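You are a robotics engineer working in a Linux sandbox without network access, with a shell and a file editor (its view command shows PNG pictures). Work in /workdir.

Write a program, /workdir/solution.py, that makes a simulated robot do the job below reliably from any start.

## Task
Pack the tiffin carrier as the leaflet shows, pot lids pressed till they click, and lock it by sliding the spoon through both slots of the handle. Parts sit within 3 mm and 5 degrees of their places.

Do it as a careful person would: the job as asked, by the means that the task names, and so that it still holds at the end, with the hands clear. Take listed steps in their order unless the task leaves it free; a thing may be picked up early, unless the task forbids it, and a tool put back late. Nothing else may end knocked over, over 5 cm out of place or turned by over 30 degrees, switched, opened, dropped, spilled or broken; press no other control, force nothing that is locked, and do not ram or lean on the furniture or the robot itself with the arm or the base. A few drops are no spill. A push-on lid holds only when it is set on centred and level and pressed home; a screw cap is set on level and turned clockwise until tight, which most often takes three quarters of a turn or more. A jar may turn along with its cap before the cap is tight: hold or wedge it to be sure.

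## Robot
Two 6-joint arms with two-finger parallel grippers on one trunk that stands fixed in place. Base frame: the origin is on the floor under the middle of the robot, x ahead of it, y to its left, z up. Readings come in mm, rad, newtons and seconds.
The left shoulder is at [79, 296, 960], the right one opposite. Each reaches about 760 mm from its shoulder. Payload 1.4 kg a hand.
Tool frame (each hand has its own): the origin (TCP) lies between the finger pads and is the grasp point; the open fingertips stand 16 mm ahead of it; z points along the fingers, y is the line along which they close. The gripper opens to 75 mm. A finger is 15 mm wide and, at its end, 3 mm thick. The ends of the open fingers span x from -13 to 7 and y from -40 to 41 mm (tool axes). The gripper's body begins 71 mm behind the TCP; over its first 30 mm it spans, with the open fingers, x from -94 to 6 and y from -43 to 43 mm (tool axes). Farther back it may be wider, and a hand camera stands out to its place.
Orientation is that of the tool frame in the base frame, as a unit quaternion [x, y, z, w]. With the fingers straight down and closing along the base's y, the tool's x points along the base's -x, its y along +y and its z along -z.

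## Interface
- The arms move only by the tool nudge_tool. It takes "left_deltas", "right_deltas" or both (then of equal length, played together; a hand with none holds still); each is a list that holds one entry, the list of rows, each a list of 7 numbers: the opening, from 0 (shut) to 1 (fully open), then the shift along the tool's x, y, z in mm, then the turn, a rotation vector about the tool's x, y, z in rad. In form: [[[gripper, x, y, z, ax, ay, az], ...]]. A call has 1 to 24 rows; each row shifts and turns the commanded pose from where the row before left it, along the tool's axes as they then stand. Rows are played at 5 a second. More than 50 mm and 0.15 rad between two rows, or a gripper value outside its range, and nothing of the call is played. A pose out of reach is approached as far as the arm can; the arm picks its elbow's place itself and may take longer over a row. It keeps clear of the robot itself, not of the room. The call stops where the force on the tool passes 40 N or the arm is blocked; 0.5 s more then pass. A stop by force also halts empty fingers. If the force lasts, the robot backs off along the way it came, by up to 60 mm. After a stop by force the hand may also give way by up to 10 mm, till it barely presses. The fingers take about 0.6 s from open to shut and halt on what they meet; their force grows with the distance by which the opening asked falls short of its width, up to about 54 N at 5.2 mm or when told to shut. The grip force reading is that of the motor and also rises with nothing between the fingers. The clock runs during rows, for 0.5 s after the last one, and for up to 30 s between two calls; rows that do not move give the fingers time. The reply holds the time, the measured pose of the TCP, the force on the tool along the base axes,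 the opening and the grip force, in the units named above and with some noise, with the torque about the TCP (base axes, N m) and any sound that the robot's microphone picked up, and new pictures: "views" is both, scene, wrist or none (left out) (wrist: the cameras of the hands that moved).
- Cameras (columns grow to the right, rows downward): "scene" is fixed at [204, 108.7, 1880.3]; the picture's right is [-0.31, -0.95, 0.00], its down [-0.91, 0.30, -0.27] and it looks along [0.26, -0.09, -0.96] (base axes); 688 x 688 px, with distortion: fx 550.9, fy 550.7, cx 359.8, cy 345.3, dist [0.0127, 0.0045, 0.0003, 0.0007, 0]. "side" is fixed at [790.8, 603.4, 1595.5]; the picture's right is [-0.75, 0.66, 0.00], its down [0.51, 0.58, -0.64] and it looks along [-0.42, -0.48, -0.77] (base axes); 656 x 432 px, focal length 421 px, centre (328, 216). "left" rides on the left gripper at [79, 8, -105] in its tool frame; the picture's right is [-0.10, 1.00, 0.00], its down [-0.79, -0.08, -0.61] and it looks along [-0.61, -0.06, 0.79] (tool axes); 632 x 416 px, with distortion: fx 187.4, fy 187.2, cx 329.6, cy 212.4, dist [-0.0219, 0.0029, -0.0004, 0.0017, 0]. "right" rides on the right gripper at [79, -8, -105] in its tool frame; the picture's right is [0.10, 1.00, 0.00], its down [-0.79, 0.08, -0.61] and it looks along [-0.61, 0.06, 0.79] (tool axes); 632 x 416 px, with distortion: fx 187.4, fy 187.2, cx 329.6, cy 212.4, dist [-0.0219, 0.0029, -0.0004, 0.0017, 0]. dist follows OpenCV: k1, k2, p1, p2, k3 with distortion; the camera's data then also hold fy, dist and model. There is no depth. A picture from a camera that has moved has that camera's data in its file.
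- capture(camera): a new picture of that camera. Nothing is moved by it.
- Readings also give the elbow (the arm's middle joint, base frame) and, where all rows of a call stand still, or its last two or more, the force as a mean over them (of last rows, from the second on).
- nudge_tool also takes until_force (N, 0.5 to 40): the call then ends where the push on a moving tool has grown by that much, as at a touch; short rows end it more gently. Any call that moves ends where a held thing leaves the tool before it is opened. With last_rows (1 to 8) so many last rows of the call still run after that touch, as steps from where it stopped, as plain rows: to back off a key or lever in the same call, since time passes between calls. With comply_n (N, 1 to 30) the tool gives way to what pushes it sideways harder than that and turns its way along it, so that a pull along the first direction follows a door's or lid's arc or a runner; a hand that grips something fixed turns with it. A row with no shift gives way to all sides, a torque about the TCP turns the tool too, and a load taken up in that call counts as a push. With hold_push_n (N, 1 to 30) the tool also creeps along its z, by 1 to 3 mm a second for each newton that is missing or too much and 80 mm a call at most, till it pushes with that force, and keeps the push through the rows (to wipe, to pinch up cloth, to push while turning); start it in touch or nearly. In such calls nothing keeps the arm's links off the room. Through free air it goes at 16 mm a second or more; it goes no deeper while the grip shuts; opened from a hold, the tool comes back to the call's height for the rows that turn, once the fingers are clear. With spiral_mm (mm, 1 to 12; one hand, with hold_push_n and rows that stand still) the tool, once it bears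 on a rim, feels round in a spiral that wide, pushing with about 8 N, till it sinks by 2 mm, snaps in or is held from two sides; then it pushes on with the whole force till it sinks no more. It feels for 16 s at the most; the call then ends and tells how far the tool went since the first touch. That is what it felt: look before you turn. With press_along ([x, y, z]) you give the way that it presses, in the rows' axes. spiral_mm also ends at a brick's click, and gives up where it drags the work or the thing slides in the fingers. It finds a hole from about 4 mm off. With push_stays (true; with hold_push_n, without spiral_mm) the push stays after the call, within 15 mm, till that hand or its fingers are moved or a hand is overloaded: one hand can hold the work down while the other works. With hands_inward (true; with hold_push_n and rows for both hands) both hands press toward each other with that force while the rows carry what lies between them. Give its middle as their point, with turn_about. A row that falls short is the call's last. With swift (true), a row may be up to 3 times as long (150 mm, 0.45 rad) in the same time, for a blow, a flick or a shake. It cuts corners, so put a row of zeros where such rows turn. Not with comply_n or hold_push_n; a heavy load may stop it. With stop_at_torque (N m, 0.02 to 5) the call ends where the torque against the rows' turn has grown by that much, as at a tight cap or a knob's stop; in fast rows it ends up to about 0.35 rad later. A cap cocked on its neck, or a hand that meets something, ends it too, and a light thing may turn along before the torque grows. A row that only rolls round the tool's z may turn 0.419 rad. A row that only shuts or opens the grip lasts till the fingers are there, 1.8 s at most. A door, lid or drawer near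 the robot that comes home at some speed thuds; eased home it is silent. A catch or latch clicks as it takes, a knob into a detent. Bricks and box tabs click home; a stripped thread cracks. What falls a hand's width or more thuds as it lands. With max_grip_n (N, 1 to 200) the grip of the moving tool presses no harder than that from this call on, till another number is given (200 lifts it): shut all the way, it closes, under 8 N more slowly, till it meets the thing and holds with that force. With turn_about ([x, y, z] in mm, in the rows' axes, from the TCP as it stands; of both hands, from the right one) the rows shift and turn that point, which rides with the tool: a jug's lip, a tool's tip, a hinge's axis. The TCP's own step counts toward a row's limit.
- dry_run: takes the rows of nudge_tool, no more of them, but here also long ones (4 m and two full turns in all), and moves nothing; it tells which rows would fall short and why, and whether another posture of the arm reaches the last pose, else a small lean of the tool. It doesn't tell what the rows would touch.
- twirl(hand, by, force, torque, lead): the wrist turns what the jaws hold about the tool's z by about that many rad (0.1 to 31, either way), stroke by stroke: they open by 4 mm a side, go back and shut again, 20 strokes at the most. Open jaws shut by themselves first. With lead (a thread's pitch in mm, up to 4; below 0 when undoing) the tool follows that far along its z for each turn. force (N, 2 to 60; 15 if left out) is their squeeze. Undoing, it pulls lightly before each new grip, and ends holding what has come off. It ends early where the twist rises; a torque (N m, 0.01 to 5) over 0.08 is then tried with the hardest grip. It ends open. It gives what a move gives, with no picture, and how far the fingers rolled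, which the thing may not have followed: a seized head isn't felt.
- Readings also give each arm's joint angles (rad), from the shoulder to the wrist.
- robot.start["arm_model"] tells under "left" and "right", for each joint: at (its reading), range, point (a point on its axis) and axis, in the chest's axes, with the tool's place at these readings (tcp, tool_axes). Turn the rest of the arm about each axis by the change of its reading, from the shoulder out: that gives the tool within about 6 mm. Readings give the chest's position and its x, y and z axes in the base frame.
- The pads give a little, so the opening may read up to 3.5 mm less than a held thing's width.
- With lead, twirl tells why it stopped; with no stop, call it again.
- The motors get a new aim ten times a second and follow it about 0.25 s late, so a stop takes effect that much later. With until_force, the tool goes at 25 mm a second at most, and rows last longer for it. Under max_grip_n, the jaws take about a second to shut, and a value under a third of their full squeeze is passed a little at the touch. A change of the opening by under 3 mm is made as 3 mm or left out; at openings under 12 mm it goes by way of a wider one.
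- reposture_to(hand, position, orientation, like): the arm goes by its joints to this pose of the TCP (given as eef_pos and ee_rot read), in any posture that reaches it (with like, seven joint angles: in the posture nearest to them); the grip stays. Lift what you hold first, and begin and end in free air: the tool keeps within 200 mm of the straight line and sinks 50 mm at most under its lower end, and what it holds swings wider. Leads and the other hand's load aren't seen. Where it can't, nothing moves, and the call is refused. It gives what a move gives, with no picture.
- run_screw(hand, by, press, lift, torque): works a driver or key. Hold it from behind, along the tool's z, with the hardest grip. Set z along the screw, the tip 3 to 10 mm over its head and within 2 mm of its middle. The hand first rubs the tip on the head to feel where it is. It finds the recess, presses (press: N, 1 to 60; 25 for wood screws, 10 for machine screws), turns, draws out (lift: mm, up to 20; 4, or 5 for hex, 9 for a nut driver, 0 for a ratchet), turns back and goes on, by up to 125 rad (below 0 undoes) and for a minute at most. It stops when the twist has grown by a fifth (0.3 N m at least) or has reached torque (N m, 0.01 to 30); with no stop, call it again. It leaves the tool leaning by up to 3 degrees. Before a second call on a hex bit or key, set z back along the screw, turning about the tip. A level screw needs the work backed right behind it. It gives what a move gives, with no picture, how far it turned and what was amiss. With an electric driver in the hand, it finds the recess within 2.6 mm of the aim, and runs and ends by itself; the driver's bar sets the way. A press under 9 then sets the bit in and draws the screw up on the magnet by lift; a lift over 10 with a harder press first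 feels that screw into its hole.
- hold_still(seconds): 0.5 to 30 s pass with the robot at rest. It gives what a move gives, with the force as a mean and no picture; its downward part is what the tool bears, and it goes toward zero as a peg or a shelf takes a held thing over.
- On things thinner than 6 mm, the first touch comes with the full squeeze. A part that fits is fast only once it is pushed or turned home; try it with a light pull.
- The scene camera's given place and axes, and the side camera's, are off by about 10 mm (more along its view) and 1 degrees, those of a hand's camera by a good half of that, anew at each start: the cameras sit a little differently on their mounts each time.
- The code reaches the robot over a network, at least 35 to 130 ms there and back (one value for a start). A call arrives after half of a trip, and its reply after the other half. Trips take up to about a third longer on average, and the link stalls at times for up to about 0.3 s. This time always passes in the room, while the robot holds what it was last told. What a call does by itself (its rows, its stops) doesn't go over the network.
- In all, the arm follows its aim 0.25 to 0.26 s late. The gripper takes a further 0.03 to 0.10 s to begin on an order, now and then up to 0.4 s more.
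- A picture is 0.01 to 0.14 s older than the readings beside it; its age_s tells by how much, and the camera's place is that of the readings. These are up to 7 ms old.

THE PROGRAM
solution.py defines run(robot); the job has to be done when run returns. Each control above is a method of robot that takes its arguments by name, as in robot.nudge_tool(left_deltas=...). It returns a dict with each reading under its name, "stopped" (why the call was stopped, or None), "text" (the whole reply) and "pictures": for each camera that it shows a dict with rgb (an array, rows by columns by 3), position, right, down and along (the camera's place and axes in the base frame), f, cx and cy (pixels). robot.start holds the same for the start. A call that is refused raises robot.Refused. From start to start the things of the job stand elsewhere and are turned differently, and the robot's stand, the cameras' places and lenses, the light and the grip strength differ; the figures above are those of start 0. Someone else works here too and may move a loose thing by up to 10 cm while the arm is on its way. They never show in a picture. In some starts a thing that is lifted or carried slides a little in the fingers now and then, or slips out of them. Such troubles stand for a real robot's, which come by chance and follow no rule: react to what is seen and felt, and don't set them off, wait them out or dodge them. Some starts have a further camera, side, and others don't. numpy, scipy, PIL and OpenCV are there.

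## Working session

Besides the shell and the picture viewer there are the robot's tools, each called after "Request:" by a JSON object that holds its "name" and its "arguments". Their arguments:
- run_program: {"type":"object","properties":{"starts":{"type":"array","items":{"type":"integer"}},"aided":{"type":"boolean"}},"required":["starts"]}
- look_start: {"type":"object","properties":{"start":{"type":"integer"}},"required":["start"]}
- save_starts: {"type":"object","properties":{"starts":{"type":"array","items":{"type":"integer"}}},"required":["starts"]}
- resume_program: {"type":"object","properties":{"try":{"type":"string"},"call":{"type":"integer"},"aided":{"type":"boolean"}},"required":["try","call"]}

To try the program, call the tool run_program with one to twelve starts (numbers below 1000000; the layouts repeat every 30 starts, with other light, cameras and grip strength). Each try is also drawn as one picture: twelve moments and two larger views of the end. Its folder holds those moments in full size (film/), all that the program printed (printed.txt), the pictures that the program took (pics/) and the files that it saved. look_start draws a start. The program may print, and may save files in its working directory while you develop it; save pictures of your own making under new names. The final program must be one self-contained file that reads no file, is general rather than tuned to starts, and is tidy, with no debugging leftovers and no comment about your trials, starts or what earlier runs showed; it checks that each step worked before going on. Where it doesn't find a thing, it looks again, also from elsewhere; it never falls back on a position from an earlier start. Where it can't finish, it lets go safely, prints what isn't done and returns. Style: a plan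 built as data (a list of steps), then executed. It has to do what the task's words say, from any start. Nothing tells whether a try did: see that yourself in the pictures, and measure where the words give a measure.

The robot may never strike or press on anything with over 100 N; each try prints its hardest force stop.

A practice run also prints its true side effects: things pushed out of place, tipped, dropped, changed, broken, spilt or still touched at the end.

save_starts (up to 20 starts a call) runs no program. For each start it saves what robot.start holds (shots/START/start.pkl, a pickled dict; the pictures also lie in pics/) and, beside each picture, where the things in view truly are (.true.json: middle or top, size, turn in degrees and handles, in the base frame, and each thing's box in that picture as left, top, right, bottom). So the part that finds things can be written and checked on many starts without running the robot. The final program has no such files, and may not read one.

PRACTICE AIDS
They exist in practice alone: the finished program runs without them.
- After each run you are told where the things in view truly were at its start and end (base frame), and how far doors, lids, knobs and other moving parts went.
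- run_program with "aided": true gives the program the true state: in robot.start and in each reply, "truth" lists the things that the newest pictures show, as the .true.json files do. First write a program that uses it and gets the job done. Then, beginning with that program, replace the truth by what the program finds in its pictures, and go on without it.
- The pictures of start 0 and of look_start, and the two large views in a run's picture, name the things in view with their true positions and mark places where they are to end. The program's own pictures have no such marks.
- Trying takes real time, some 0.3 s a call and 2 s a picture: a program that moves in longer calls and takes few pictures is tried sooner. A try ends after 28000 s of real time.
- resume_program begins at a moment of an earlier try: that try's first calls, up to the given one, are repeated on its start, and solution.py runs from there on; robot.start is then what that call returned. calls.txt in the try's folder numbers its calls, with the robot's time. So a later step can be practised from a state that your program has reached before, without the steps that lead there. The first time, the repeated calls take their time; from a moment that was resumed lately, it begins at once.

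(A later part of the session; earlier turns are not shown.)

Request:
{"name": "run_program", "arguments": {"starts": [91,93,90,103,112,98,61,63,94,95,99,92], "aided": true}}

```text
start 91: the simulator could not run this start; take another

start 93: the program ran to its end; ended at 1218 s after 680 calls; force stops 0; side effects: tc roll0 broken; picture: runs/030_start93/film.png
truly, at the start (base frame, mm): red tin middle [470.0, 395.0, 787.0], turned -90.0 degrees; chutney pot middle [420.0, -115.0, 776.0], turned 0.0 degrees; chutney pot middle [420.0, -185.0, 776.0], turned -90.0 degrees; chutney pot middle [420.0, -255.0, 776.0], turned -90.0 degrees; pitha roll middle [393.0, -340.0, 769.0], turned -90.0 degrees; cross divider middle [600.0, -140.0, 777.0], turned 0.0 degrees; orange laddoo middle [570.0, -267.0, 777.0], turned 0.0 degrees; white coconut laddoo middle [570.0, -337.0, 777.0], turned 0.0 degrees; green tin middle [630.0, 397.0, 787.0], turned -90.0 degrees; orange laddoo middle [640.0, -267.0, 777.0], turned 0.0 degrees; pitha roll middle [445.0, -340.0, 769.0], turned -90.0 degrees; pitha roll middle [497.0, -340.0, 769.0], turned -90.0 degrees; white coconut laddoo middle [640.0, -337.0, 777.0], turned 0.0 degrees; carrier lid middle [593.0, 262.0, 791.0], turned -11.0 degrees; carrier handle middle [460.0, 50.0, 798.0], turned -90.0 degrees; locking spoon middle [375.0, 28.0, 775.0], turned -90.0 degrees
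truly, at the end (base frame, mm): red tin middle [551.0, 28.0, 791.0], turned -105.0 degrees; chutney pot middle [527.0, 5.0, 784.0], turned -19.0 degrees; chutney pot middle [583.0, 19.0, 784.0], turned -48.0 degrees; chutney pot middle [542.0, 60.0, 784.0], turned -99.0 degrees; pitha roll middle [397.0, -340.0, 769.0], turned -90.0 degrees; cross divider middle [552.0, 29.0, 836.0], turned -14.0 degrees; orange laddoo middle [560.0, 62.0, 836.0], turned 65.0 degrees; white coconut laddoo middle [584.0, 20.0, 837.0], turned 26.0 degrees; green tin middle [552.0, 28.0, 842.0], turned -104.0 degrees; orange laddoo middle [544.0, -5.0, 836.0], turned -14.0 degrees; pitha roll middle [445.0, -340.0, 769.0], turned -90.0 degrees; pitha roll middle [517.0, 37.0, 878.0], turned 76.0 degrees; white coconut laddoo middle [517.0, 37.0, 835.0], turned -14.0 degrees; carrier lid middle [550.0, 28.0, 926.0], turned -66.0 degrees; carrier handle middle [550.0, 27.0, 968.0], turned -105.0 degrees; locking spoon middle [547.0, 12.0, 938.0], turned -105.0 degrees
carrier lid: the fingers missed the carrier lid
roll: the fingers missed the roll
roll: the roll is not where it was
roll: the fingers missed the roll
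roll: the fingers missed the roll
FAILED 17 roll
roll: the fingers missed the roll
roll: the fingers missed the roll
roll: the roll is not where it was
roll: the roll is not where it was
FAILED 18 roll
DONE call 680

start 90: the program ran to its end; ended at 1223 s after 665 calls; force stops 0; side effects: none; picture: runs/030_start90/film.png
truly, at the start (base frame, mm): red tin middle [420.0, 445.0, 787.0], turned -90.0 degrees; chutney pot middle [370.0, -65.0, 776.0], turned 0.0 degrees; chutney pot middle [370.0, -135.0, 776.0], turned -90.0 degrees; chutney pot middle [370.0, -205.0, 776.0], turned -90.0 degrees; pitha roll middle [343.0, -290.0, 769.0], turned -90.0 degrees; cross divider middle [550.0, -90.0, 777.0], turned 0.0 degrees; orange laddoo middle [520.0, -217.0, 777.0], turned 0.0 degrees; white coconut laddoo middle [520.0, -287.0, 777.0], turned 0.0 degrees; green tin middle [580.0, 445.0, 787.0], turned -90.0 degrees; orange laddoo middle [590.0, -217.0, 777.0], turned 0.0 degrees; pitha roll middle [395.0, -290.0, 769.0], turned -90.0 degrees; pitha roll middle [447.0, -290.0, 769.0], turned -90.0 degrees; white coconut laddoo middle [590.0, -287.0, 777.0], turned 0.0 degrees; carrier lid middle [553.0, 308.0, 791.0], turned 0.0 degrees; carrier handle middle [410.0, 100.0, 798.0], turned -90.0 degrees; locking spoon middle [325.0, 78.0, 775.0], turned -90.0 degrees
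truly, at the end (base frame, mm): red tin middle [503.0, 69.0, 791.0], turned -105.0 degrees; chutney pot middle [480.0, 45.0, 784.0], turned 18.0 degrees; chutney pot middle [535.0, 60.0, 784.0], turned -49.0 degrees; chutney pot middle [494.0, 101.0, 784.0], turned -95.0 degrees; pitha roll middle [470.0, 77.0, 878.0], turned -104.0 degrees; cross divider middle [504.0, 66.0, 836.0], turned -16.0 degrees; orange laddoo middle [514.0, 101.0, 836.0], turned 54.0 degrees; white coconut laddoo middle [538.0, 59.0, 837.0], turned 15.0 degrees; green tin middle [504.0, 68.0, 842.0], turned -106.0 degrees; orange laddoo middle [495.0, 34.0, 836.0], turned -15.0 degrees; pitha roll middle [503.0, 70.0, 878.0], turned -105.0 degrees; pitha roll middle [534.0, 61.0, 879.0], turned -104.0 degrees; white coconut laddoo middle [469.0, 78.0, 835.0], turned -15.0 degrees; carrier lid middle [503.0, 69.0, 926.0], turned 44.0 degrees; carrier handle middle [505.0, 70.0, 968.0], turned 75.0 degrees; locking spoon middle [501.0, 55.0, 938.0], turned -105.0 degrees
pot: the fingers missed the pot
DONE call 665

start 103: the program ran to its end; ended at 1079 s after 625 calls; force stops 0; side effects: none; picture: runs/030_start103/film.png
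truly, at the start (base frame, mm): red tin middle [470.0, 245.0, 787.0], turned -90.0 degrees; chutney pot middle [420.0, -265.0, 776.0], turned 0.0 degrees; chutney pot middle [420.0, -335.0, 776.0], turned -90.0 degrees; chutney pot middle [420.0, -405.0, 776.0], turned -90.0 degrees; pitha roll middle [393.0, -490.0, 769.0], turned -90.0 degrees; cross divider middle [600.0, -290.0, 777.0], turned 0.0 degrees; orange laddoo middle [570.0, -417.0, 777.0], turned 0.0 degrees; white coconut laddoo middle [570.0, -487.0, 777.0], turned 0.0 degrees; green tin middle [631.0, 247.0, 787.0], turned -90.0 degrees; orange laddoo middle [640.0, -417.0, 777.0], turned 0.0 degrees; pitha roll middle [445.0, -490.0, 769.0], turned -90.0 degrees; pitha roll middle [497.0, -490.0, 769.0], turned -90.0 degrees; white coconut laddoo middle [640.0, -487.0, 777.0], turned 0.0 degrees; carrier lid middle [599.0, 111.0, 791.0], turned 0.0 degrees; carrier handle middle [460.0, -100.0, 798.0], turned -90.0 degrees; locking spoon middle [375.0, -122.0, 775.0], turned -90.0 degrees
truly, at the end (base frame, mm): red tin middle [551.0, -90.0, 791.0], turned -112.0 degrees; chutney pot middle [547.0, -57.0, 784.0], turned 13.0 degrees; chutney pot middle [525.0, -112.0, 784.0], turned -27.0 degrees; chutney pot middle [582.0, -103.0, 784.0], turned -156.0 degrees; pitha roll middle [550.0, -91.0, 878.0], turned 68.0 degrees; cross divider middle [552.0, -91.0, 836.0], turned -23.0 degrees; orange laddoo middle [565.0, -58.0, 835.0], turned 44.0 degrees; white coconut laddoo middle [583.0, -104.0, 836.0], turned 7.0 degrees; green tin middle [551.0, -90.0, 842.0], turned -113.0 degrees; orange laddoo middle [537.0, -119.0, 836.0], turned -41.0 degrees; pitha roll middle [583.0, -103.0, 880.0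], turned 74.0 degrees; pitha roll middle [517.0, -77.0, 878.0], turned 68.0 degrees; white coconut laddoo middle [520.0, -77.0, 835.0], turned -3.0 degrees; carrier lid middle [548.0, -89.0, 925.0], turned 57.0 degrees; carrier handle middle [550.0, -90.0, 968.0], turned -112.0 degrees; locking spoon middle [545.0, -107.0, 938.0], turned -112.0 degrees
DONE call 625

start 112: the simulator could not run this start; take another

start 98: the program ran to its end; ended at 1193 s after 648 calls; force stops 0; side effects: none; picture: runs/030_start98/film.png
truly, at the start (base frame, mm): red tin middle [420.0, 395.0, 787.0], turned -90.0 degrees; chutney pot middle [370.0, -115.0, 776.0], turned 0.0 degrees; chutney pot middle [370.0, -185.0, 776.0], turned -90.0 degrees; chutney pot middle [370.0, -255.0, 776.0], turned -90.0 degrees; pitha roll middle [343.0, -340.0, 769.0], turned -90.0 degrees; cross divider middle [550.0, -140.0, 777.0], turned 0.0 degrees; orange laddoo middle [520.0, -267.0, 777.0], turned 0.0 degrees; white coconut laddoo middle [520.0, -337.0, 777.0], turned 0.0 degrees; green tin middle [580.0, 395.0, 787.0], turned -90.0 degrees; orange laddoo middle [590.0, -267.0, 777.0], turned 0.0 degrees; pitha roll middle [395.0, -340.0, 769.0], turned -90.0 degrees; pitha roll middle [447.0, -340.0, 769.0], turned -90.0 degrees; white coconut laddoo middle [590.0, -337.0, 777.0], turned 0.0 degrees; carrier lid middle [563.0, 236.0, 771.0], turned 3.0 degrees; carrier handle middle [410.0, 50.0, 798.0], turned -90.0 degrees; locking spoon middle [325.0, 28.0, 775.0], turned -90.0 degrees
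truly, at the end (base frame, mm): red tin middle [501.0, 28.0, 791.0], turned -106.0 degrees; chutney pot middle [478.0, 4.0, 784.0], turned 4.0 degrees; chutney pot middle [533.0, 19.0, 784.0], turned -49.0 degrees; chutney pot middle [494.0, 61.0, 784.0], turned -98.0 degrees; pitha roll middle [471.0, 38.0, 878.0], turned 74.0 degrees; cross divider middle [502.0, 28.0, 836.0], turned -16.0 degrees; orange laddoo middle [513.0, 60.0, 835.0], turned 53.0 degrees; white coconut laddoo middle [537.0, 17.0, 836.0], turned 4.0 degrees; green tin middle [502.0, 27.0, 842.0], turned -106.0 degrees; pitha roll middle [533.0, 19.0, 878.0], turned 74.0 degrees; pitha roll middle [503.0, 27.0, 878.0], turned -106.0 degrees; white coconut laddoo middle [469.0, 38.0, 835.0], turned -16.0 degrees; carrier lid middle [502.0, 28.0, 925.0], turned -43.0 degrees; carrier handle middle [502.0, 27.0, 968.0], turned -106.0 degrees; locking spoon middle [498.0, 13.0, 938.0], turned -106.0 degrees; yellow tin middle [503.0, 28.0, 892.0], turned -106.0 degrees
roll: the roll is not where it was
DONE call 648

start 61: the simulator could not run this start; take another

start 63: the program ran to its end; ended at 1190 s after 631 calls; force stops 0; side effects: none; picture: runs/030_start63/film.png
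truly, at the start (base frame, mm): red tin middle [470.0, 395.0, 787.0], turned -90.0 degrees; chutney pot middle [420.0, -115.0, 776.0], turned 0.0 degrees; chutney pot middle [420.0, -185.0, 776.0], turned -90.0 degrees; chutney pot middle [420.0, -255.0, 776.0], turned -90.0 degrees; pitha roll middle [393.0, -340.0, 769.0], turned -90.0 degrees; cross divider middle [600.0, -140.0, 777.0], turned 0.0 degrees; orange laddoo middle [570.0, -267.0, 777.0], turned 0.0 degrees; white coconut laddoo middle [570.0, -337.0, 777.0], turned 0.0 degrees; green tin middle [630.0, 398.0, 787.0], turned -90.0 degrees; orange laddoo middle [640.0, -267.0, 777.0], turned 0.0 degrees; pitha roll middle [445.0, -340.0, 769.0], turned -90.0 degrees; pitha roll middle [497.0, -340.0, 769.0], turned -90.0 degrees; white coconut laddoo middle [640.0, -337.0, 777.0], turned 0.0 degrees; carrier lid middle [593.0, 262.0, 791.0], turned -11.0 degrees; carrier handle middle [460.0, 50.0, 798.0], turned -90.0 degrees; locking spoon middle [375.0, 28.0, 775.0], turned -90.0 degrees
truly, at the end (base frame, mm): red tin middle [551.0, 32.0, 791.0], turned -105.0 degrees; chutney pot middle [527.0, 9.0, 784.0], turned -15.0 degrees; chutney pot middle [583.0, 24.0, 784.0], turned -54.0 degrees; chutney pot middle [543.0, 65.0, 784.0], turned -104.0 degrees; pitha roll middle [586.0, 23.0, 879.0], turned 74.0 degrees; cross divider middle [553.0, 31.0, 836.0], turned -16.0 degrees; orange laddoo middle [561.0, 64.0, 836.0], turned 64.0 degrees; white coconut laddoo middle [585.0, 21.0, 837.0], turned 14.0 degrees; green tin middle [552.0, 31.0, 842.0], turned -106.0 degrees; orange laddoo middle [542.0, -1.0, 836.0], turned -15.0 degrees; pitha roll middle [551.0, 33.0, 878.0], turned 75.0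 degrees; pitha roll middle [519.0, 40.0, 878.0], turned 75.0 degrees; white coconut laddoo middle [517.0, 42.0, 835.0], turned -5.0 degrees; carrier lid middle [550.0, 33.0, 926.0], turned -9.0 degrees; carrier handle middle [549.0, 32.0, 968.0], turned -106.0 degrees; locking spoon middle [547.0, 16.0, 938.0], turned -106.0 degrees
carrier lid: the left arm was stopped: stopped in row 5 (left hand): the held thing left the tool; the commanded pose is now the measured one
DONE call 631

start 94: the simulator could not run this start; take another

start 95: the program ran to its end; ended at 1274 s after 692 calls; force stops 0; side effects: none; picture: runs/030_start95/film.png
truly, at the start (base frame, mm): red tin middle [420.0, 295.0, 787.0], turned -90.0 degrees; chutney pot middle [370.0, -215.0, 776.0], turned 0.0 degrees; chutney pot middle [370.0, -285.0, 776.0], turned -90.0 degrees; chutney pot middle [370.0, -355.0, 776.0], turned -90.0 degrees; pitha roll middle [343.0, -440.0, 769.0], turned -90.0 degrees; cross divider middle [550.0, -240.0, 777.0], turned 0.0 degrees; orange laddoo middle [520.0, -367.0, 777.0], turned 0.0 degrees; white coconut laddoo middle [520.0, -437.0, 777.0], turned 0.0 degrees; green tin middle [580.0, 295.0, 787.0], turned -90.0 degrees; orange laddoo middle [590.0, -367.0, 777.0], turned 0.0 degrees; pitha roll middle [395.0, -440.0, 769.0], turned -90.0 degrees; pitha roll middle [447.0, -440.0, 769.0], turned -90.0 degrees; white coconut laddoo middle [590.0, -437.0, 777.0], turned 0.0 degrees; carrier lid middle [556.0, 127.0, 771.0], turned 3.0 degrees; carrier handle middle [410.0, -50.0, 798.0], turned -90.0 degrees; locking spoon middle [325.0, -72.0, 775.0], turned -90.0 degrees
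truly, at the end (base frame, mm): red tin middle [509.0, -74.0, 791.0], turned -108.0 degrees; chutney pot middle [503.0, -41.0, 784.0], turned -8.0 degrees; chutney pot middle [540.0, -84.0, 784.0], turned -49.0 degrees; chutney pot middle [484.0, -97.0, 784.0], turned 11.0 degrees; pitha roll middle [541.0, -84.0, 878.0], turned 72.0 degrees; cross divider middle [510.0, -76.0, 836.0], turned -17.0 degrees; orange laddoo middle [518.0, -42.0, 835.0], turned 83.0 degrees; white coconut laddoo middle [542.0, -87.0, 836.0], turned 2.0 degrees; green tin middle [509.0, -75.0, 842.0], turned -107.0 degrees; orange laddoo middle [498.0, -109.0, 837.0], turned 13.0 degrees; pitha roll middle [477.0, -64.0, 878.0], turned 72.0 degrees; pitha roll middle [510.0, -77.0, 878.0], turned 72.0 degrees; white coconut laddoo middle [475.0, -64.0, 836.0], turned -7.0 degrees; carrier lid middle [508.0, -75.0, 926.0], turned -25.0 degrees; carrier handle middle [508.0, -76.0, 968.0], turned -108.0 degrees; locking spoon middle [504.0, -91.0, 938.0], turned -108.0 degrees
spoon: the spoon does not go in
DONE call 692

start 99: the simulator could not run this start; take another

start 92: the program ran to its end; ended at 1270 s after 652 calls; force stops 0; side effects: tc roll2 broken; picture: runs/030_start92/film.png
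truly, at the start (base frame, mm): red tin middle [370.0, 295.0, 787.0], turned -90.0 degrees; chutney pot middle [320.0, -215.0, 776.0], turned 0.0 degrees; chutney pot middle [320.0, -285.0, 776.0], turned -90.0 degrees; chutney pot middle [320.0, -355.0, 776.0], turned -90.0 degrees; pitha roll middle [293.0, -440.0, 769.0], turned -90.0 degrees; cross divider middle [500.0, -240.0, 777.0], turned 0.0 degrees; orange laddoo middle [470.0, -367.0, 777.0], turned 0.0 degrees; white coconut laddoo middle [470.0, -437.0, 777.0], turned 0.0 degrees; green tin middle [530.0, 295.0, 787.0], turned -90.0 degrees; orange laddoo middle [540.0, -367.0, 777.0], turned 0.0 degrees; pitha roll middle [345.0, -440.0, 769.0], turned -90.0 degrees; pitha roll middle [397.0, -440.0, 769.0], turned -90.0 degrees; white coconut laddoo middle [540.0, -437.0, 777.0], turned 0.0 degrees; carrier lid middle [514.0, 147.0, 771.0], turned 2.0 degrees; carrier handle middle [360.0, -50.0, 798.0], turned -90.0 degrees; locking spoon middle [275.0, -72.0, 775.0], turned -90.0 degrees
truly, at the end (base frame, mm): red tin middle [485.0, -51.0, 791.0], turned -82.0 degrees; chutney pot middle [472.0, -83.0, 784.0], turned 3.0 degrees; chutney pot middle [518.0, -46.0, 784.0], turned -156.0 degrees; chutney pot middle [464.0, -24.0, 784.0], turned -79.0 degrees; pitha roll middle [517.0, -44.0, 878.0], turned 98.0 degrees; cross divider middle [487.0, -50.0, 836.0], turned 8.0 degrees; orange laddoo middle [490.0, -85.0, 835.0], turned 141.0 degrees; white coconut laddoo middle [519.0, -48.0, 836.0], turned 27.0 degrees; green tin middle [485.0, -50.0, 842.0], turned -82.0 degrees; orange laddoo middle [480.0, -16.0, 837.0], turned 98.0 degrees; pitha roll middle [484.0, -52.0, 878.0], turned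 98.0 degrees; pitha roll middle [390.0, -439.0, 769.0], turned -92.0 degrees; white coconut laddoo middle [449.0, -55.0, 836.0], turned 27.0 degrees; carrier lid middle [485.0, -50.0, 926.0], turned -54.0 degrees; carrier handle middle [483.0, -51.0, 968.0], turned -82.0 degrees; locking spoon middle [275.0, -72.0, 775.0], turned -90.0 degrees
orange laddoo: the right arm was stopped: stopped in row 12 (right hand): the held thing left the tool; the commanded pose is now the measured one
roll: the fingers missed the roll
roll: the right arm was stopped: stopped in row 6 (right hand): the held thing left the tool; the commanded pose is now the measured one
roll: the fingers missed the roll
roll: the fingers missed the roll
roll: the fingers missed the roll
roll: the fingers missed the roll
roll: the fingers missed the roll
FAILED 19 roll
carrier lid: the left arm was stopped: stopped in row 4 (left hand): the held thing left the tool; the commanded pose is now the measured one
spoon: the spoon is out of reach
spoon: the spoon is out of reach
spoon: the spoon is out of reach
spoon: the spoon is out of reach
FAILED 22 spoon
DONE call 652
```

```bash
cd /workdir && ls runs | tail -14 && cat lg.py && python3 lg.py 030_start93 17 18 | cut -c1-220 | head -120
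```

```text
029_start82
029_start89
030_start103
030_start112
030_start61
030_start63
030_start90
030_start91
030_start92
030_start93
030_start94
030_start95
030_start98
030_start99
# lg.py run step_from step_to [filter]: compact log view
import sys,re
run,a,b=sys.argv[1],int(sys.argv[2]),int(sys.argv[3]); lo,hi=(int(x) for x in sys.argv[4].split('-')) if len(sys.argv)>4 else (0,9999)
on=False; c=0; name=''
for l in open(f'runs/{run}/log.txt'):
    l=l.rstrip()
    m=re.match(r'STEP (\d+) (.*) call',l)
    if m: on=a<=int(m.group(1))<=b; name=m.group(2); l=l.split(' real')[0]
    if not on or re.match(r'(left|right|chest|time_s|stopped|heard)',l): continue
    m=re.match(r'\s+c(\d+) ',l)
    if m:
        c=int(m.group(1)); l=re.sub(r' t[\d.]+ r[\d.]+','',l); l=re.sub(r"\{'max_grip_n.*",'',l); l=re.sub(r"\{'the (\w+) (\w+) leant on something, up to (\d+) N': ''",r'LEANT \2 \3',l); l=re.sub(r'/\d+','',l)
    if not lo<=c<=hi and not l.startswith(('STEP','!!',' WAY')): continue
    if l.startswith('   creep') and 'SHORT' not in l: continue
    if l.startswith('  LOOK'):
        p=l.split(' | '); l=re.sub(r' hand\[([^ ]+ [^ ]+ [^ ]+) [^\]]*\]',r' h[\1]',p[0]); 
        for q in p[1:]:
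            d=[float(x) for x in q[q.index('d[')+2:-1].split()]
            if q.startswith(name) and (max(map(abs,d))>0.05) or max(map(abs,d))>0.9: l+=' | '+re.sub(r' c-?[\d.]+','',q)
    print(l.strip().replace('-0.0','0').replace('0.0','0'))
STEP 17 roll call 463
WAY roll right cost 18.9 drop 8 from [ 413.4 -348.4  759.2] pick h-90 p40 r-20 put h76 p40 r-21 grip [-4.   2.6 21.2]
c464 l22 [143.4 504.3 1009.7] lag [-0.9 0.4 0] 0.1 F [-0 -1 -2] g16.6
c465 r9 [433.0 -349.8 833.4] lag [3.5 -1.6 -1.0] 0.2 F [-3 -2 2] g41.8
c466 r1 [433.3 -349.7 833.3] lag [3.2 -1.7 -0.8] 0.3 F [-1 0 0] g31.7
LOOK 137 c467 r h[0.1 2.8 -0.8] fg0.39  | roll 283 s0.47 d[0.3 0.2 0 0 0 -0.1]
c468 r2 [426.9 -349.8 808.4] lag [1.4 -1.4 -2.0] 0.4 F [0 -1 1] g31.7
c469 r3 [418.9 -351.6 782.1] lag [-0.4 -0.9 -3.3] 0.4 F [4 1 5] g31.7
c470 r1 [418.6 -351.7 781.7] lag [-1.2 -0.5 -4.1] 0.9 F [3 2 9] g31.7
c471 r1 [419.0 -351.5 782.4] lag [1.5 -1.2 -1.0] 0.2 F [-3 -1 1] g31.7
c472 r2 [418.9 -351.4 781.6] lag [1.6 -1.3 -0.2] 0.3 F [-2 -1 2] g18.4  STOP the right arm was stopped: stopped in row 2 (right hand): the held thing left the tool; the commanded pose is now the measured one
c473 r2 [418.9 -351.4 781.8] lag [0 0 -0.2] 0 F [-0 0 1] g18.7
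!! roll: the fingers missed the roll
c474 r1 [418.9 -351.4 781.8] lag [0 0 -0.2] 0 F [1 -0 1] g24.5
c475 r2 [428.6 -352.2 805.2] lag [0.5 -0.1 1.4] 0.3 F [-0 -0 -0] g24.5
c476 r2 [436.5 -351.7 831.1] lag [0.3 0.1 1.8] 0.5 F [-1 0 -0] g24.5
c477 r9 [140.6 -504.4 1010.5] lag [1.0 0 -0.2] 0.2 F [-1 3 -1] g24.5
locate ['roll'] 1
LOOK 138 c478 scene  | roll 109 s0.32 d[-2.0 2.1 0 0 0 0.5]
c479 r8 [336.2 -334.3 1008.5] lag [-0.3 -3.4 1.2] 0.3 F [-1 1 -0] g24.5
LOOK 139 c480 r h[0.1 0.2 0.3] fg0.52  | roll 129 s0.29 d[0.2 0 0 0 0 0]
c481 r8 [142.5 -505.4 1009.7] lag [-0.8 -0.5 0.6] 0.2 F [1 2 -2] g24.5
WAY roll right cost 20.1 drop 8 from [ 414.2 -348.9  759. ] pick h-90 p40 r-20 put h76 p40 r-21 grip [-4.   2.6 21.2]
c482 r9 [436.7 -352.4 830.8] lag [0.1 0.1 1.8] 0.4 F [-4 -1 1] g24.5
c483 r1 [435.6 -353.2 830.2] lag [1.2 0.8 2.4] 0.2 F [2 0 0] g31.7
LOOK 140 c484 r h[0.4 1.1 -0.5] fg0.38  | roll 288 s0.25 d[-2.3 -0.9 0 0 0 0.9]
LOOK 141 c484 r h[0.4 1.2 -0.4] fg0.38  | roll 288 s0.26 d[-2.6 -1.1 0 0 0 1.3]
c485 r1 [438.9 -351.3 831.7] lag [0.4 0.8 1.3] 0.4 F [-2 0 -0] g31.7
LOOK 142 c486 r h[-0.1 0 -0.1] fg0.37  | roll 289 s0.23 d[-0.5 -1.4 0 0 0 0.2]
LOOK 143 c486 r h[-0.1 0 -0.1] fg0.37  | roll 290 s0.23 d[-0.6 -1.9 0 0 0 0.6]
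LOOK 144 c486 r h[-0.1 0 -0.1] fg0.37  | roll 290 s0.23 d[-0.6 -1.9 0 0 0 0.6]
LOOK 145 c486 r h[0 0 0] fg0.37  | roll 290 s0.24 d[0 0 0 0 0 0.1]
LOOK 146 c486 r h[-1.3 -0.4 1.0] fg0.37  | roll 290 s0.24 d[-0.4 -0.3 0 0 0 0.1]
LOOK 147 c486 r h[0 0 0.1] fg0.37  | roll 290 s0.24 d[-0.1 -0.1 0 0 0 0.2]
!! roll: the roll is not where it was
c487 r1 [439.3 -349.9 831.7] lag [0.3 0.4 1.4] 0.5 F [-1 -1 -1] g31.7
c488 r9 [141.2 -503.2 1011.5] lag [0 -1.0 -1.4] 0.4 F [0 -1 -0] g31.7
locate ['roll'] 1
LOOK 148 c489 scene  | roll 109 s0.33 d[-2.0 2.0 0 0 0 0.5]
c490 r8 [336.3 -337.8 1010] lag [-1.0 -0.3 -0.9] 0.3 F [-2 0 -2] g31.7
LOOK 149 c491 r h[0.2 0.1 0.3] fg0.49  | roll 129 s0.32 d[0 0.2 0 0 0 0.1]
c492 r8 [142.1 -504.5 1010.8] lag [-1.0 0.1 -2.0] 0.5 F [-1 1 -1] g31.7
WAY roll right cost 21.9 drop 8 from [ 414.  -348.8  759. ] pick h-89 p40 r-20 put h76 p40 r-21 grip [-4.   2.6 21.2]
c493 r9 [434.7 -351.3 833.0] lag [1.5 0.2 -2.4] 0.4 F [-3 -0 0] g31.7
c494 r1 [434.9 -351.2 833.0] lag [1.3 0.1 -2.4] 0.4 F [-2 -0 0] g31.7
LOOK 150 c495 r h[0 0.7 -0.6] fg0.39  | roll 287 s0.22 d[-2.5 -0.9 0 0 0 0.5]
LOOK 151 c495 r h[0 0.9 -0.5] fg0.39  | roll 287 s0.23 d[-2.8 -1.0 0 0 0 0.9]
LOOK 152 c495 r h[0 0.9 -0.5] fg0.39  | roll 287 s0.23 d[-2.8 -1.0 0 0 0 0.9]
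LOOK 153 c495 r h[0 0 0] fg0.39  | roll 287 s0.23 d[-0.2 0 0 0 0 0.4]
LOOK 154 c495 r h[0.1 0.8 -0.6] fg0.39  | roll 287 s0.22 d[-2.6 -0.9 0 0 0 0.5]
LOOK 155 c495 r h[0 0 0.2] fg0.39  | roll 287 s0.23 d[-0.4 -0.1 0 0 0 0.4]
c496 r2 [429.0 -351.1 807.0] lag [-0.5 0.5 -2.2] 0.3 F [1 1 2] g31.7
c497 r2 [422.3 -351.1 782.2] lag [-2.0 1.2 -4.2] 0.4 F [2 2 3] g31.7
c498 r1 [421.9 -351.6 781.7] lag [-2.7 2.4 -5.0] 1.1 F [3 2 8] g31.7
c499 r1 [422.4 -351.7 782.4] lag [-0.2 0.2 -2.7] 0.3 F [0 1 4] g31.7
c500 r2 [422.0 -351.7 780.9] lag [0.3 0.2 -1.2] 0.5 F [2 0 -1] g18.4
!! roll: the fingers missed the roll
c501 r1 [420.9 -352.1 781.5] lag [1.3 0.6 -1.8] 0.8 F [0 -0 2] g24.5
c502 r2 [430.6 -351.0 803.9] lag [-0.1 0.1 0.8] 0.3 F [4 0 -2] g24.5
c503 r3 [439.6 -349.3 831.6] lag [-0.2 -0.5 0.3] 0.3 F [-0 1 -2] g24.5
c504 r9 [140.2 -504.8 1006.5] lag [1.1 0.2 2.5] 0.2 F [-0 1 -2] g24.5
locate ['roll'] 1
LOOK 156 c505 scene  | roll 109 s0.32 d[-2.1 1.9 0 0 0 0.7]
c506 r8 [338.9 -337.6 1013.1] lag [-0.6 -0.5 -2.6] 0.3 F [-2 1 -2] g24.5
LOOK 157 c507 r h[0.1 0.4 0] fg0.50  | roll 129 s0.29 d[0 0.2 0 0 0 0.2]
c508 r8 [140.7 -502.9 1008.4] lag [0.6 -1.7 0] 0.2 F [1 -0 0] g24.5
WAY roll right cost 21.1 drop 8 from [ 416.9 -348.9  759. ] pick h-89 p35 r-20 put h76 p35 r-21 grip [-4.1 -5.4 21.7]
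c509 r9 [439.7 -341.3 832.6] lag [0.5 -2.7 -0.5] 0.2 F [-4 0 -0] g24.5
c510 r1 [440.7 -341.6 833.0] lag [-0.5 -2.4 -0.9] 0.2 F [-2 0 0] g31.7
LOOK 158 c511 r h[0.1 0.6 -0.5] fg0.39  | roll 272 s0.25 d[-2.7 -0.9 0 0 0 0.6]
LOOK 159 c511 r h[0.1 0.7 -0.5] fg0.38  | roll 272 s0.26 d[-3.0 -1.0 0 0 0 0.9]
c512 r2 [433.1 -342.4 808.7] lag [-0.3 -1.3 -2.2] 0.5 F [0 1 2] g31.7
c513 r3 [423.7 -343.9 782.8] lag [-0.2 0.1 -3.8] 0.7 F [4 1 6] g31.7
c514 r1 [423.6 -343.7 782.6] lag [-0.1 1.0 -5.1] 1.2 F [4 2 8] g31.3
c515 r1 [423.7 -344.1 783.2] lag [0.4 -1.4 -1.0] 0.2 F [2 0 0] g31.7
c516 r2 [423.5 -343.9 783.0] lag [0.6 -1.6 -0.8] 0.1 F [0 0 0] g18.7
!! roll: the fingers missed the roll
FRAME [572.1 20.5 759.6 -0.2 -0.2 -14.6] | white laddoo [-33.6 1.2 57.7 0.1 -1.0 0] T[518 37 835 y-14 t1] | yellow tin [0.6 0.5 105.0 1.7 -0.3 -179.8]
FAILED 17 roll
c517 r1 [423.4 -343.8 782.9] lag [0.7 -1.7 -0.7] 0.1 F [0 0 -0] g24.5
c518 r2 [432.8 -344.7 806.1] lag [0.5 0 1.1] 0.1 F [-0 0 -1] g24.5
c519 r2 [443.1 -342.3 832.9] lag [-0.3 0 0] 0.7 F [-1 -0 -1] g24.5
c520 r9 [141.5 -502.8 1008.8] lag [-0.2 -1.6 0.2] 0.4 F [-1 2 -2] g24.5
STEP 18 roll call 520
locate ['roll'] 1
LOOK 160 c521 scene  | roll 108 s0.33 d[-1.2 1.9 0 0 0 0.7]
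c522 r8 [336.0 -337.9 1009.3] lag [2.5 -1.2 0] 0.1 F [-1 -0 -0] g24.5
LOOK 161 c523 r h[0.3 0.2 0.1] fg0.50  | roll 128 s0.29 d[0.4 0.1 0 0 0 0.2]
c524 r8 [142.2 -504.1 1010] lag [0.5 -1.3 -0.8] 0.1 F [-1 2 -2] g24.5
WAY roll right cost 10.1 drop 8 from [ 418.1 -349.   759. ] pick h-89 p40 r-10 put h76 p40 r-11 grip [-2.   2.6 21.7]
c525 r9 [430 -351.0 835.7] lag [0.6 -1.4 -1.2] 0.3 F [-2 -0 1] g24.5
c526 r1 [431.0 -350.8 835.8] lag [-0.4 -1.6 -1.3] 0.4 F [-1 -1 -0] g31.7
LOOK 162 c527 r h[0 0.6 -0.2] fg0.35
LOOK 163 c527 r h[0 0.6 -0.2] fg0.35  | roll 284 s0.14 d[-0.1 0.2 0 0 0 0]
LOOK 164 c527 r h[0 0.6 -0.2] fg0.35  | roll 284 s0.14 d[-0.1 0.2 0 0 0 0]
LOOK 165 c527 r h[0 0 0] fg0.35
LOOK 166 c527 r h[0.2 0.7 0.1] fg0.35
LOOK 167 c527 r h[0 0 0] fg0.35  | roll 284 s0.14 d[0 0.1 0 0 0 0]
c528 r2 [426.6 -351.3 808.8] lag [0 -1.0 -1.3] 0.3 F [1 0 0] g31.7
c529 r3 [419.5 -351.5 780.7] lag [0.8 -1.0 -1.2] 0.2 F [-0 0 1] g31.7
c530 r2 [419.3 -351.7 780.5] lag [1.0 -0.8 -1.0] 0.3 F [-0 -1 1] g18.7
!! roll: the fingers missed the roll
c531 r1 [419.3 -351.8 780.6] lag [1.0 -0.7 -1.1] 0.3 F [0 0 1] g24.5
c532 r2 [425.1 -352.2 805.1] lag [0.1 -0.5 1.4] 0.3 F [-2 -0 -1] g24.5
c533 r3 [430.3 -351.4 835.7] lag [-0.3 -0.6 -0.2] 0.3 F [0 -1 -1] g24.5
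c534 r9 [141.4 -505.6 1009.3] lag [-0.3 0.7 -0.3] 0.3 F [-0 2 -2] g24.5
locate ['roll'] 1
LOOK 168 c535 scene  | roll 108 s0.31 d[-2.4 1.9 0 0 0 0]
c536 r8 [336.3 -336.0 1009.1] lag [1.0 -2.1 -0.2] 0.3 F [-2 -0 -2] g24.5
LOOK 169 c537 r h[0.2 0.2 0.1] fg0.51  | roll 129 s0.32 d[0.1 0.1 0 0 0 0.1]
c538 r8 [144.1 -504.5 1009.3] lag [-2.2 -0.9 -0.3] 0.3 F [-1 2 -3] g24.5
WAY roll right cost 11.5 drop 8 from [ 416.7 -349.   759. ] pick h-90 p40 r-10 put h76 p40 r-11 grip [-2.   2.6 21.7]
c539 r9 [425.1 -352.3 833.7] lag [2.4 -0.2 0.9] 0.1 F [-2 -2 -1] g24.5
c540 r1 [425.4 -352.1 833.8] lag [2.1 -0.3 0.8] 0.1 F [0 0 -0] g31.7
LOOK 170 c541 r h[0.1 0.6 -0.2] fg0.35
LOOK 171 c541 r h[0.1 0.6 -0.2] fg0.35
LOOK 172 c541 r h[0.1 0.6 -0.2] fg0.35
LOOK 173 c541 r h[0 0.1 0.1] fg0.35
LOOK 174 c541 r h[0.1 0.8 0.2] fg0.34
LOOK 175 c541 r h[0 0 0] fg0.34
```

```bash
cd /workdir && dmesg 2>/dev/null | tail -5; free -m; for d in runs/030*; do echo $d $(tail -1 $d/log.txt | cut -c1-200); done
```

```text
               total        used        free      shared  buff/cache   available
Mem:            3984         341        3680          13         173        3643
Swap:              0           0           0
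runs/030_start103 END 625 4366 298 {'nud': [469, 2545.699999999999], 'cap': [156, 341.1000000000001]} 1078.8 1798322384.1323428
runs/030_start112 REHEARSE [463.4 55.9 759.0 -0.0 0.3 -15.8] 3.0 cpu 114
runs/030_start61 c21 r12 t84.1 r9.8 [142.2 -504.9 1008.4] lag [0.4 -0.9 0.4] 0.5 F [0 0 0] g74.9/0
runs/030_start63 END 631 4441 306 {'nud': [471, 2573.8999999999965], 'cap': [160, 391.8]} 1189.5 1798322604.2109056
runs/030_start90 END 665 4609 408 {'nud': [500, 2613.700000000001], 'cap': [165, 364.29999999999984]} 1222.7 1798322697.9386697
runs/030_start91 c7 r8 t25.3 r9.0 [360.2 -341.5 1009.3] lag [-2.9 -1.8 0.4] 0.2 F [-2 0 -1] g75.1/0
runs/030_start92 END 652 4515 313 {'nud': [490, 2684.700000000001], 'cap': [162, 398.9000000000002]} 1269.7 1798322668.5991962
runs/030_start93 END 680 4501 335 {'nud': [507, 2632.2000000000007], 'cap': [173, 397.6999999999999]} 1218.4 1798322583.3185675
runs/030_start94 REHEARSE [502.2 -115.0 759.0 -0.1 0.2 -16.8] 4.3 cpu 60
runs/030_start95 END 692 4786 358 {'nud': [531, 2791.8000000000025], 'cap': [161, 390.5]} 1274.1 1798322876.5363672
runs/030_start98 END 648 4549 370 {'nud': [485, 2557.599999999999], 'cap': [163, 414.99999999999994]} 1192.7 1798322708.2876656
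runs/030_start99 REHEARSE [557.5 -40.3 758.9 0.0 0.3 -17.3] 119.4 cpu 156
```

```bash
cd /workdir && grep -n -E "^   c(46[6-9]|47[0-4]|49[7-9]|50[01]|53[01]) " runs/030_start93/log.txt | cut -c1-260; echo; grep -h -E "g1[78]\.[0-9]/" runs/030_start{90,98,103,63,95,92}/log.txt | grep max_grip | cut -c1-230; ls runs/030_start93 | head -30; cat runs/030_start93/printed.txt | tail -30
```

```text
712:   c466 r1 t865.9 r2.2 [433.3 -349.7 833.3] lag [3.2 -1.7 -0.8] 0.3 F [-1 0 0] g31.7/0    {'max_grip_n': 200}
714:   c468 r2 t867.8 r3.5 [426.9 -349.8 808.4] lag [1.4 -1.4 -2.0] 0.4 F [0 -1 1] g31.7/0    
715:   c469 r3 t869.2 r3.1 [418.9 -351.6 782.1] lag [-0.4 -0.9 -3.3] 0.4 F [4 1 5] g31.7/0    
716:   c470 r1 t870.2 r2.5 [418.6 -351.7 781.7] lag [-1.2 -0.5 -4.1] 0.9 F [3 2 9] g31.7/0    
717:   c471 r1 t871.2 r2.1 [419.0 -351.5 782.4] lag [1.5 -1.2 -1.0] 0.2 F [-3 -1 1] g31.7/0    
719:   c472 r2 t872.6 r3.2 [418.9 -351.4 781.6] lag [1.6 -1.3 -0.2] 0.3 F [-2 -1 2] g18.4/0  STOP the right arm was stopped: stopped in row 2 (right hand): the held thing left the tool; the commanded pose is now the measured one  {'max_grip_n': 200.0}
743:   c473 r2 t873.8 r2.9 [418.9 -351.4 781.8] lag [0.0 0.0 -0.2] 0.0 F [-0 0 1] g18.7/0    
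745:   c474 r1 t874.8 r2.5 [418.9 -351.4 781.8] lag [0.0 0.0 -0.2] 0.0 F [1 -0 1] g24.5/0    {'max_grip_n': 200}
787:   c497 r2 t918.7 r2.9 [422.3 -351.1 782.2] lag [-2.0 1.2 -4.2] 0.4 F [2 2 3] g31.7/0    
788:   c498 r1 t919.6 r2.1 [421.9 -351.6 781.7] lag [-2.7 2.4 -5.0] 1.1 F [3 2 8] g31.7/0    
789:   c499 r1 t920.7 r2.5 [422.4 -351.7 782.4] lag [-0.2 0.2 -2.7] 0.3 F [0 1 4] g31.7/0    
791:   c500 r2 t922.0 r3.6 [422.0 -351.7 780.9] lag [0.3 0.2 -1.2] 0.5 F [2 0 -1] g18.4/1    {'max_grip_n': 200.0}
793:   c501 r1 t923.2 r2.6 [420.9 -352.1 781.5] lag [1.3 0.6 -1.8] 0.8 F [0 -0 2] g24.5/0    {'max_grip_n': 200}
840:   c530 r2 t973.4 r3.2 [419.3 -351.7 780.5] lag [1.0 -0.8 -1.0] 0.3 F [-0 -1 1] g18.7/0    {'max_grip_n': 200.0}
842:   c531 r1 t974.6 r2.1 [419.3 -351.8 780.6] lag [1.0 -0.7 -1.1] 0.3 F [0 0 1] g24.5/0    {'max_grip_n': 200}

   c536 r2 t1030.5 r4.7 [389.9 -296.2 781.3] lag [-2.6 0.6 0.4] 0.3 F [-0 0 1] g17.7/5    {'max_grip_n': 200.0}
   c560 r2 t1068.1 r3.2 [339.8 -295.9 781.0] lag [-3.4 0.4 0.4] 0.2 F [1 0 1] g18.2/5  STOP the right arm was stopped: stopped in row 2 (right hand): the held thing left the tool; the commanded pose is now the measured one  {'max_
   c74 l2 t212.3 r4.1 [418.0 49.8 833.2] lag [-0.5 -0.8 1.7] 0.2 F [-2 1 -0] g17.0/54    {'max_grip_n': 200.0}
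   c523 r2 t985.3 r3.4 [525.9 -332.5 781.1] lag [0.5 -0.7 0.1] 0.4 F [1 -0 0] g18.7/3  STOP the right arm was stopped: stopped in row 2 (right hand): the held thing left the tool; the commanded pose is now the measured one  {'max_
   c542 r2 t1019.6 r3.6 [350.5 -337.4 780.7] lag [-1.0 0.5 1.5] 0.2 F [1 0 1] g18.4/5  STOP the right arm was stopped: stopped in row 2 (right hand): the held thing left the tool; the commanded pose is now the measured one  {'max_
   c586 l2 t1093.2 r3.2 [427.3 393.7 832.8] lag [-3.2 2.3 3.5] 0.4 F [-0 0 0] g17.0/54    {'max_grip_n': 200.0}
   c480 r2 t852.8 r3.1 [454.9 -504.9 780.4] lag [-0.1 0.7 -1.1] 0.5 F [1 0 2] g17.7/6  STOP the right arm was stopped: stopped in row 2 (right hand): the held thing left the tool; the commanded pose is now the measured one  {'max_
   c503 r2 t890.1 r3.8 [400.0 -497.3 781.2] lag [1.4 0.5 -0.9] 0.2 F [0 0 0] g18.0/5    {'max_grip_n': 200.0}
   c524 r2 t926.8 r3.2 [503.6 -496.6 781.6] lag [1.1 0.1 -0.2] 0.3 F [-0 -1 0] g18.0/6  STOP the right arm was stopped: stopped in row 2 (right hand): the held thing left the tool; the commanded pose is now the measured one  {'max
   c78 l2 t254.1 r3.3 [452.7 50.6 835.2] lag [-1.1 0.5 -1.0] 0.5 F [-1 1 0] g17.1/54    {'max_grip_n': 200.0}
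   c491 r2 t962.8 r3.7 [443.6 -344.9 780.6] lag [-0.5 1.6 -0.4] 0.6 F [-1 -1 1] g18.9/4    {'max_grip_n': 200.0}
   c511 r2 t1000.8 r3.2 [494.2 -351.9 781.1] lag [-1.7 0.3 -2.2] 0.3 F [-0 -1 1] g18.0/4  STOP the right arm was stopped: stopped in row 2 (right hand): the held thing left the tool; the commanded pose is now the measured one  {'m
   c466 r2 t927.8 r3.2 [336.6 -433.0 780.7] lag [0.5 -0.3 0.6] 0.3 F [-1 0 2] g18.2/5  STOP the right arm was stopped: stopped in row 2 (right hand): the held thing left the tool; the commanded pose is now the measured one  {'max_
   c490 r2 t968.7 r4.6 [437.5 -431.8 780.4] lag [0.8 -0.6 -0.4] 0.2 F [0 0 -0] g18.7/3    {'max_grip_n': 200.0}
   c509 r2 t1003.8 r3.5 [383.6 -434.4 782.3] lag [-0.9 0.9 -1.0] 0.2 F [2 -1 3] g18.4/4  STOP the right arm was stopped: stopped in row 2 (right hand): the held thing left the tool; the commanded pose is now the measured one  {'ma
   c413 r2 t845.8 r4.5 [397.7 -412.7 781.7] lag [-0.9 -0.4 0.9] 0.2 F [1 1 -1] g18.6/0  STOP the right arm was stopped: stopped in row 2 (right hand): the held thing left the tool; the commanded pose is now the measured one  {'max
   c469 r2 t952.1 r3.2 [345.6 -428.2 780.9] lag [-0.4 1.4 -0.4] 0.2 F [-0 0 0] g18.9/3  STOP the right arm was stopped: stopped in row 2 (right hand): the held thing left the tool; the commanded pose is now the measured one  {'max
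   c492 r2 t988.2 r3.0 [394.9 -429.1 780.2] lag [-0.9 -0.7 0.0] 0.1 F [-0 0 0] g18.9/0    {'max_grip_n': 200.0}
   c535 r2 t1074.8 r2.8 [394.1 -425.0 782.9] lag [0.8 -0.4 -0.3] 0.2 F [-2 0 1] g18.3/0    {'max_grip_n': 200.0}
   c550 r2 t1098.4 r3.3 [392.1 -432.0 782.3] lag [-0.1 -0.9 0.3] 0.2 F [-1 0 0] g18.3/0    {'max_grip_n': 200.0}
   c567 r2 t1127.0 r3.4 [389.2 -431.2 780.7] lag [0.3 -0.6 0.7] 0.2 F [-0 0 1] g18.3/0    {'max_grip_n': 200.0}
   c581 r2 t1147.5 r2.7 [387.7 -430.7 782.1] lag [-0.3 -0.3 -0.9] 0.3 F [-1 -0 1] g18.3/0    {'max_grip_n': 200.0}
   c632 r2 t1237.0 r3.8 [355.7 -35.2 833.4] lag [0.7 -0.9 -0.6] 0.7 F [0 1 1] g17.1/52    {'max_grip_n': 200.0}
L001.pkl
L002.pkl
L003.pkl
L004.pkl
L005.pkl
L006.pkl
L007.pkl
L008.pkl
L009.pkl
L010.pkl
L011.pkl
L012.pkl
L013.pkl
L014.pkl
L015.pkl
L016.pkl
L017.pkl
L018.pkl
L019.pkl
L020.pkl
L021.pkl
L022.pkl
L023.pkl
L024.pkl
L025.pkl
L026.pkl
L027.pkl
L028.pkl
L029.pkl
L030.pkl
carrier lid: the fingers missed the carrier lid
roll: the fingers missed the roll
roll: the roll is not where it was
roll: the fingers missed the roll
roll: the fingers missed the roll
FAILED 17 roll
roll: the fingers missed the roll
roll: the fingers missed the roll
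roll: the roll is not where it was
roll: the roll is not where it was
FAILED 18 roll
DONE call 680
```

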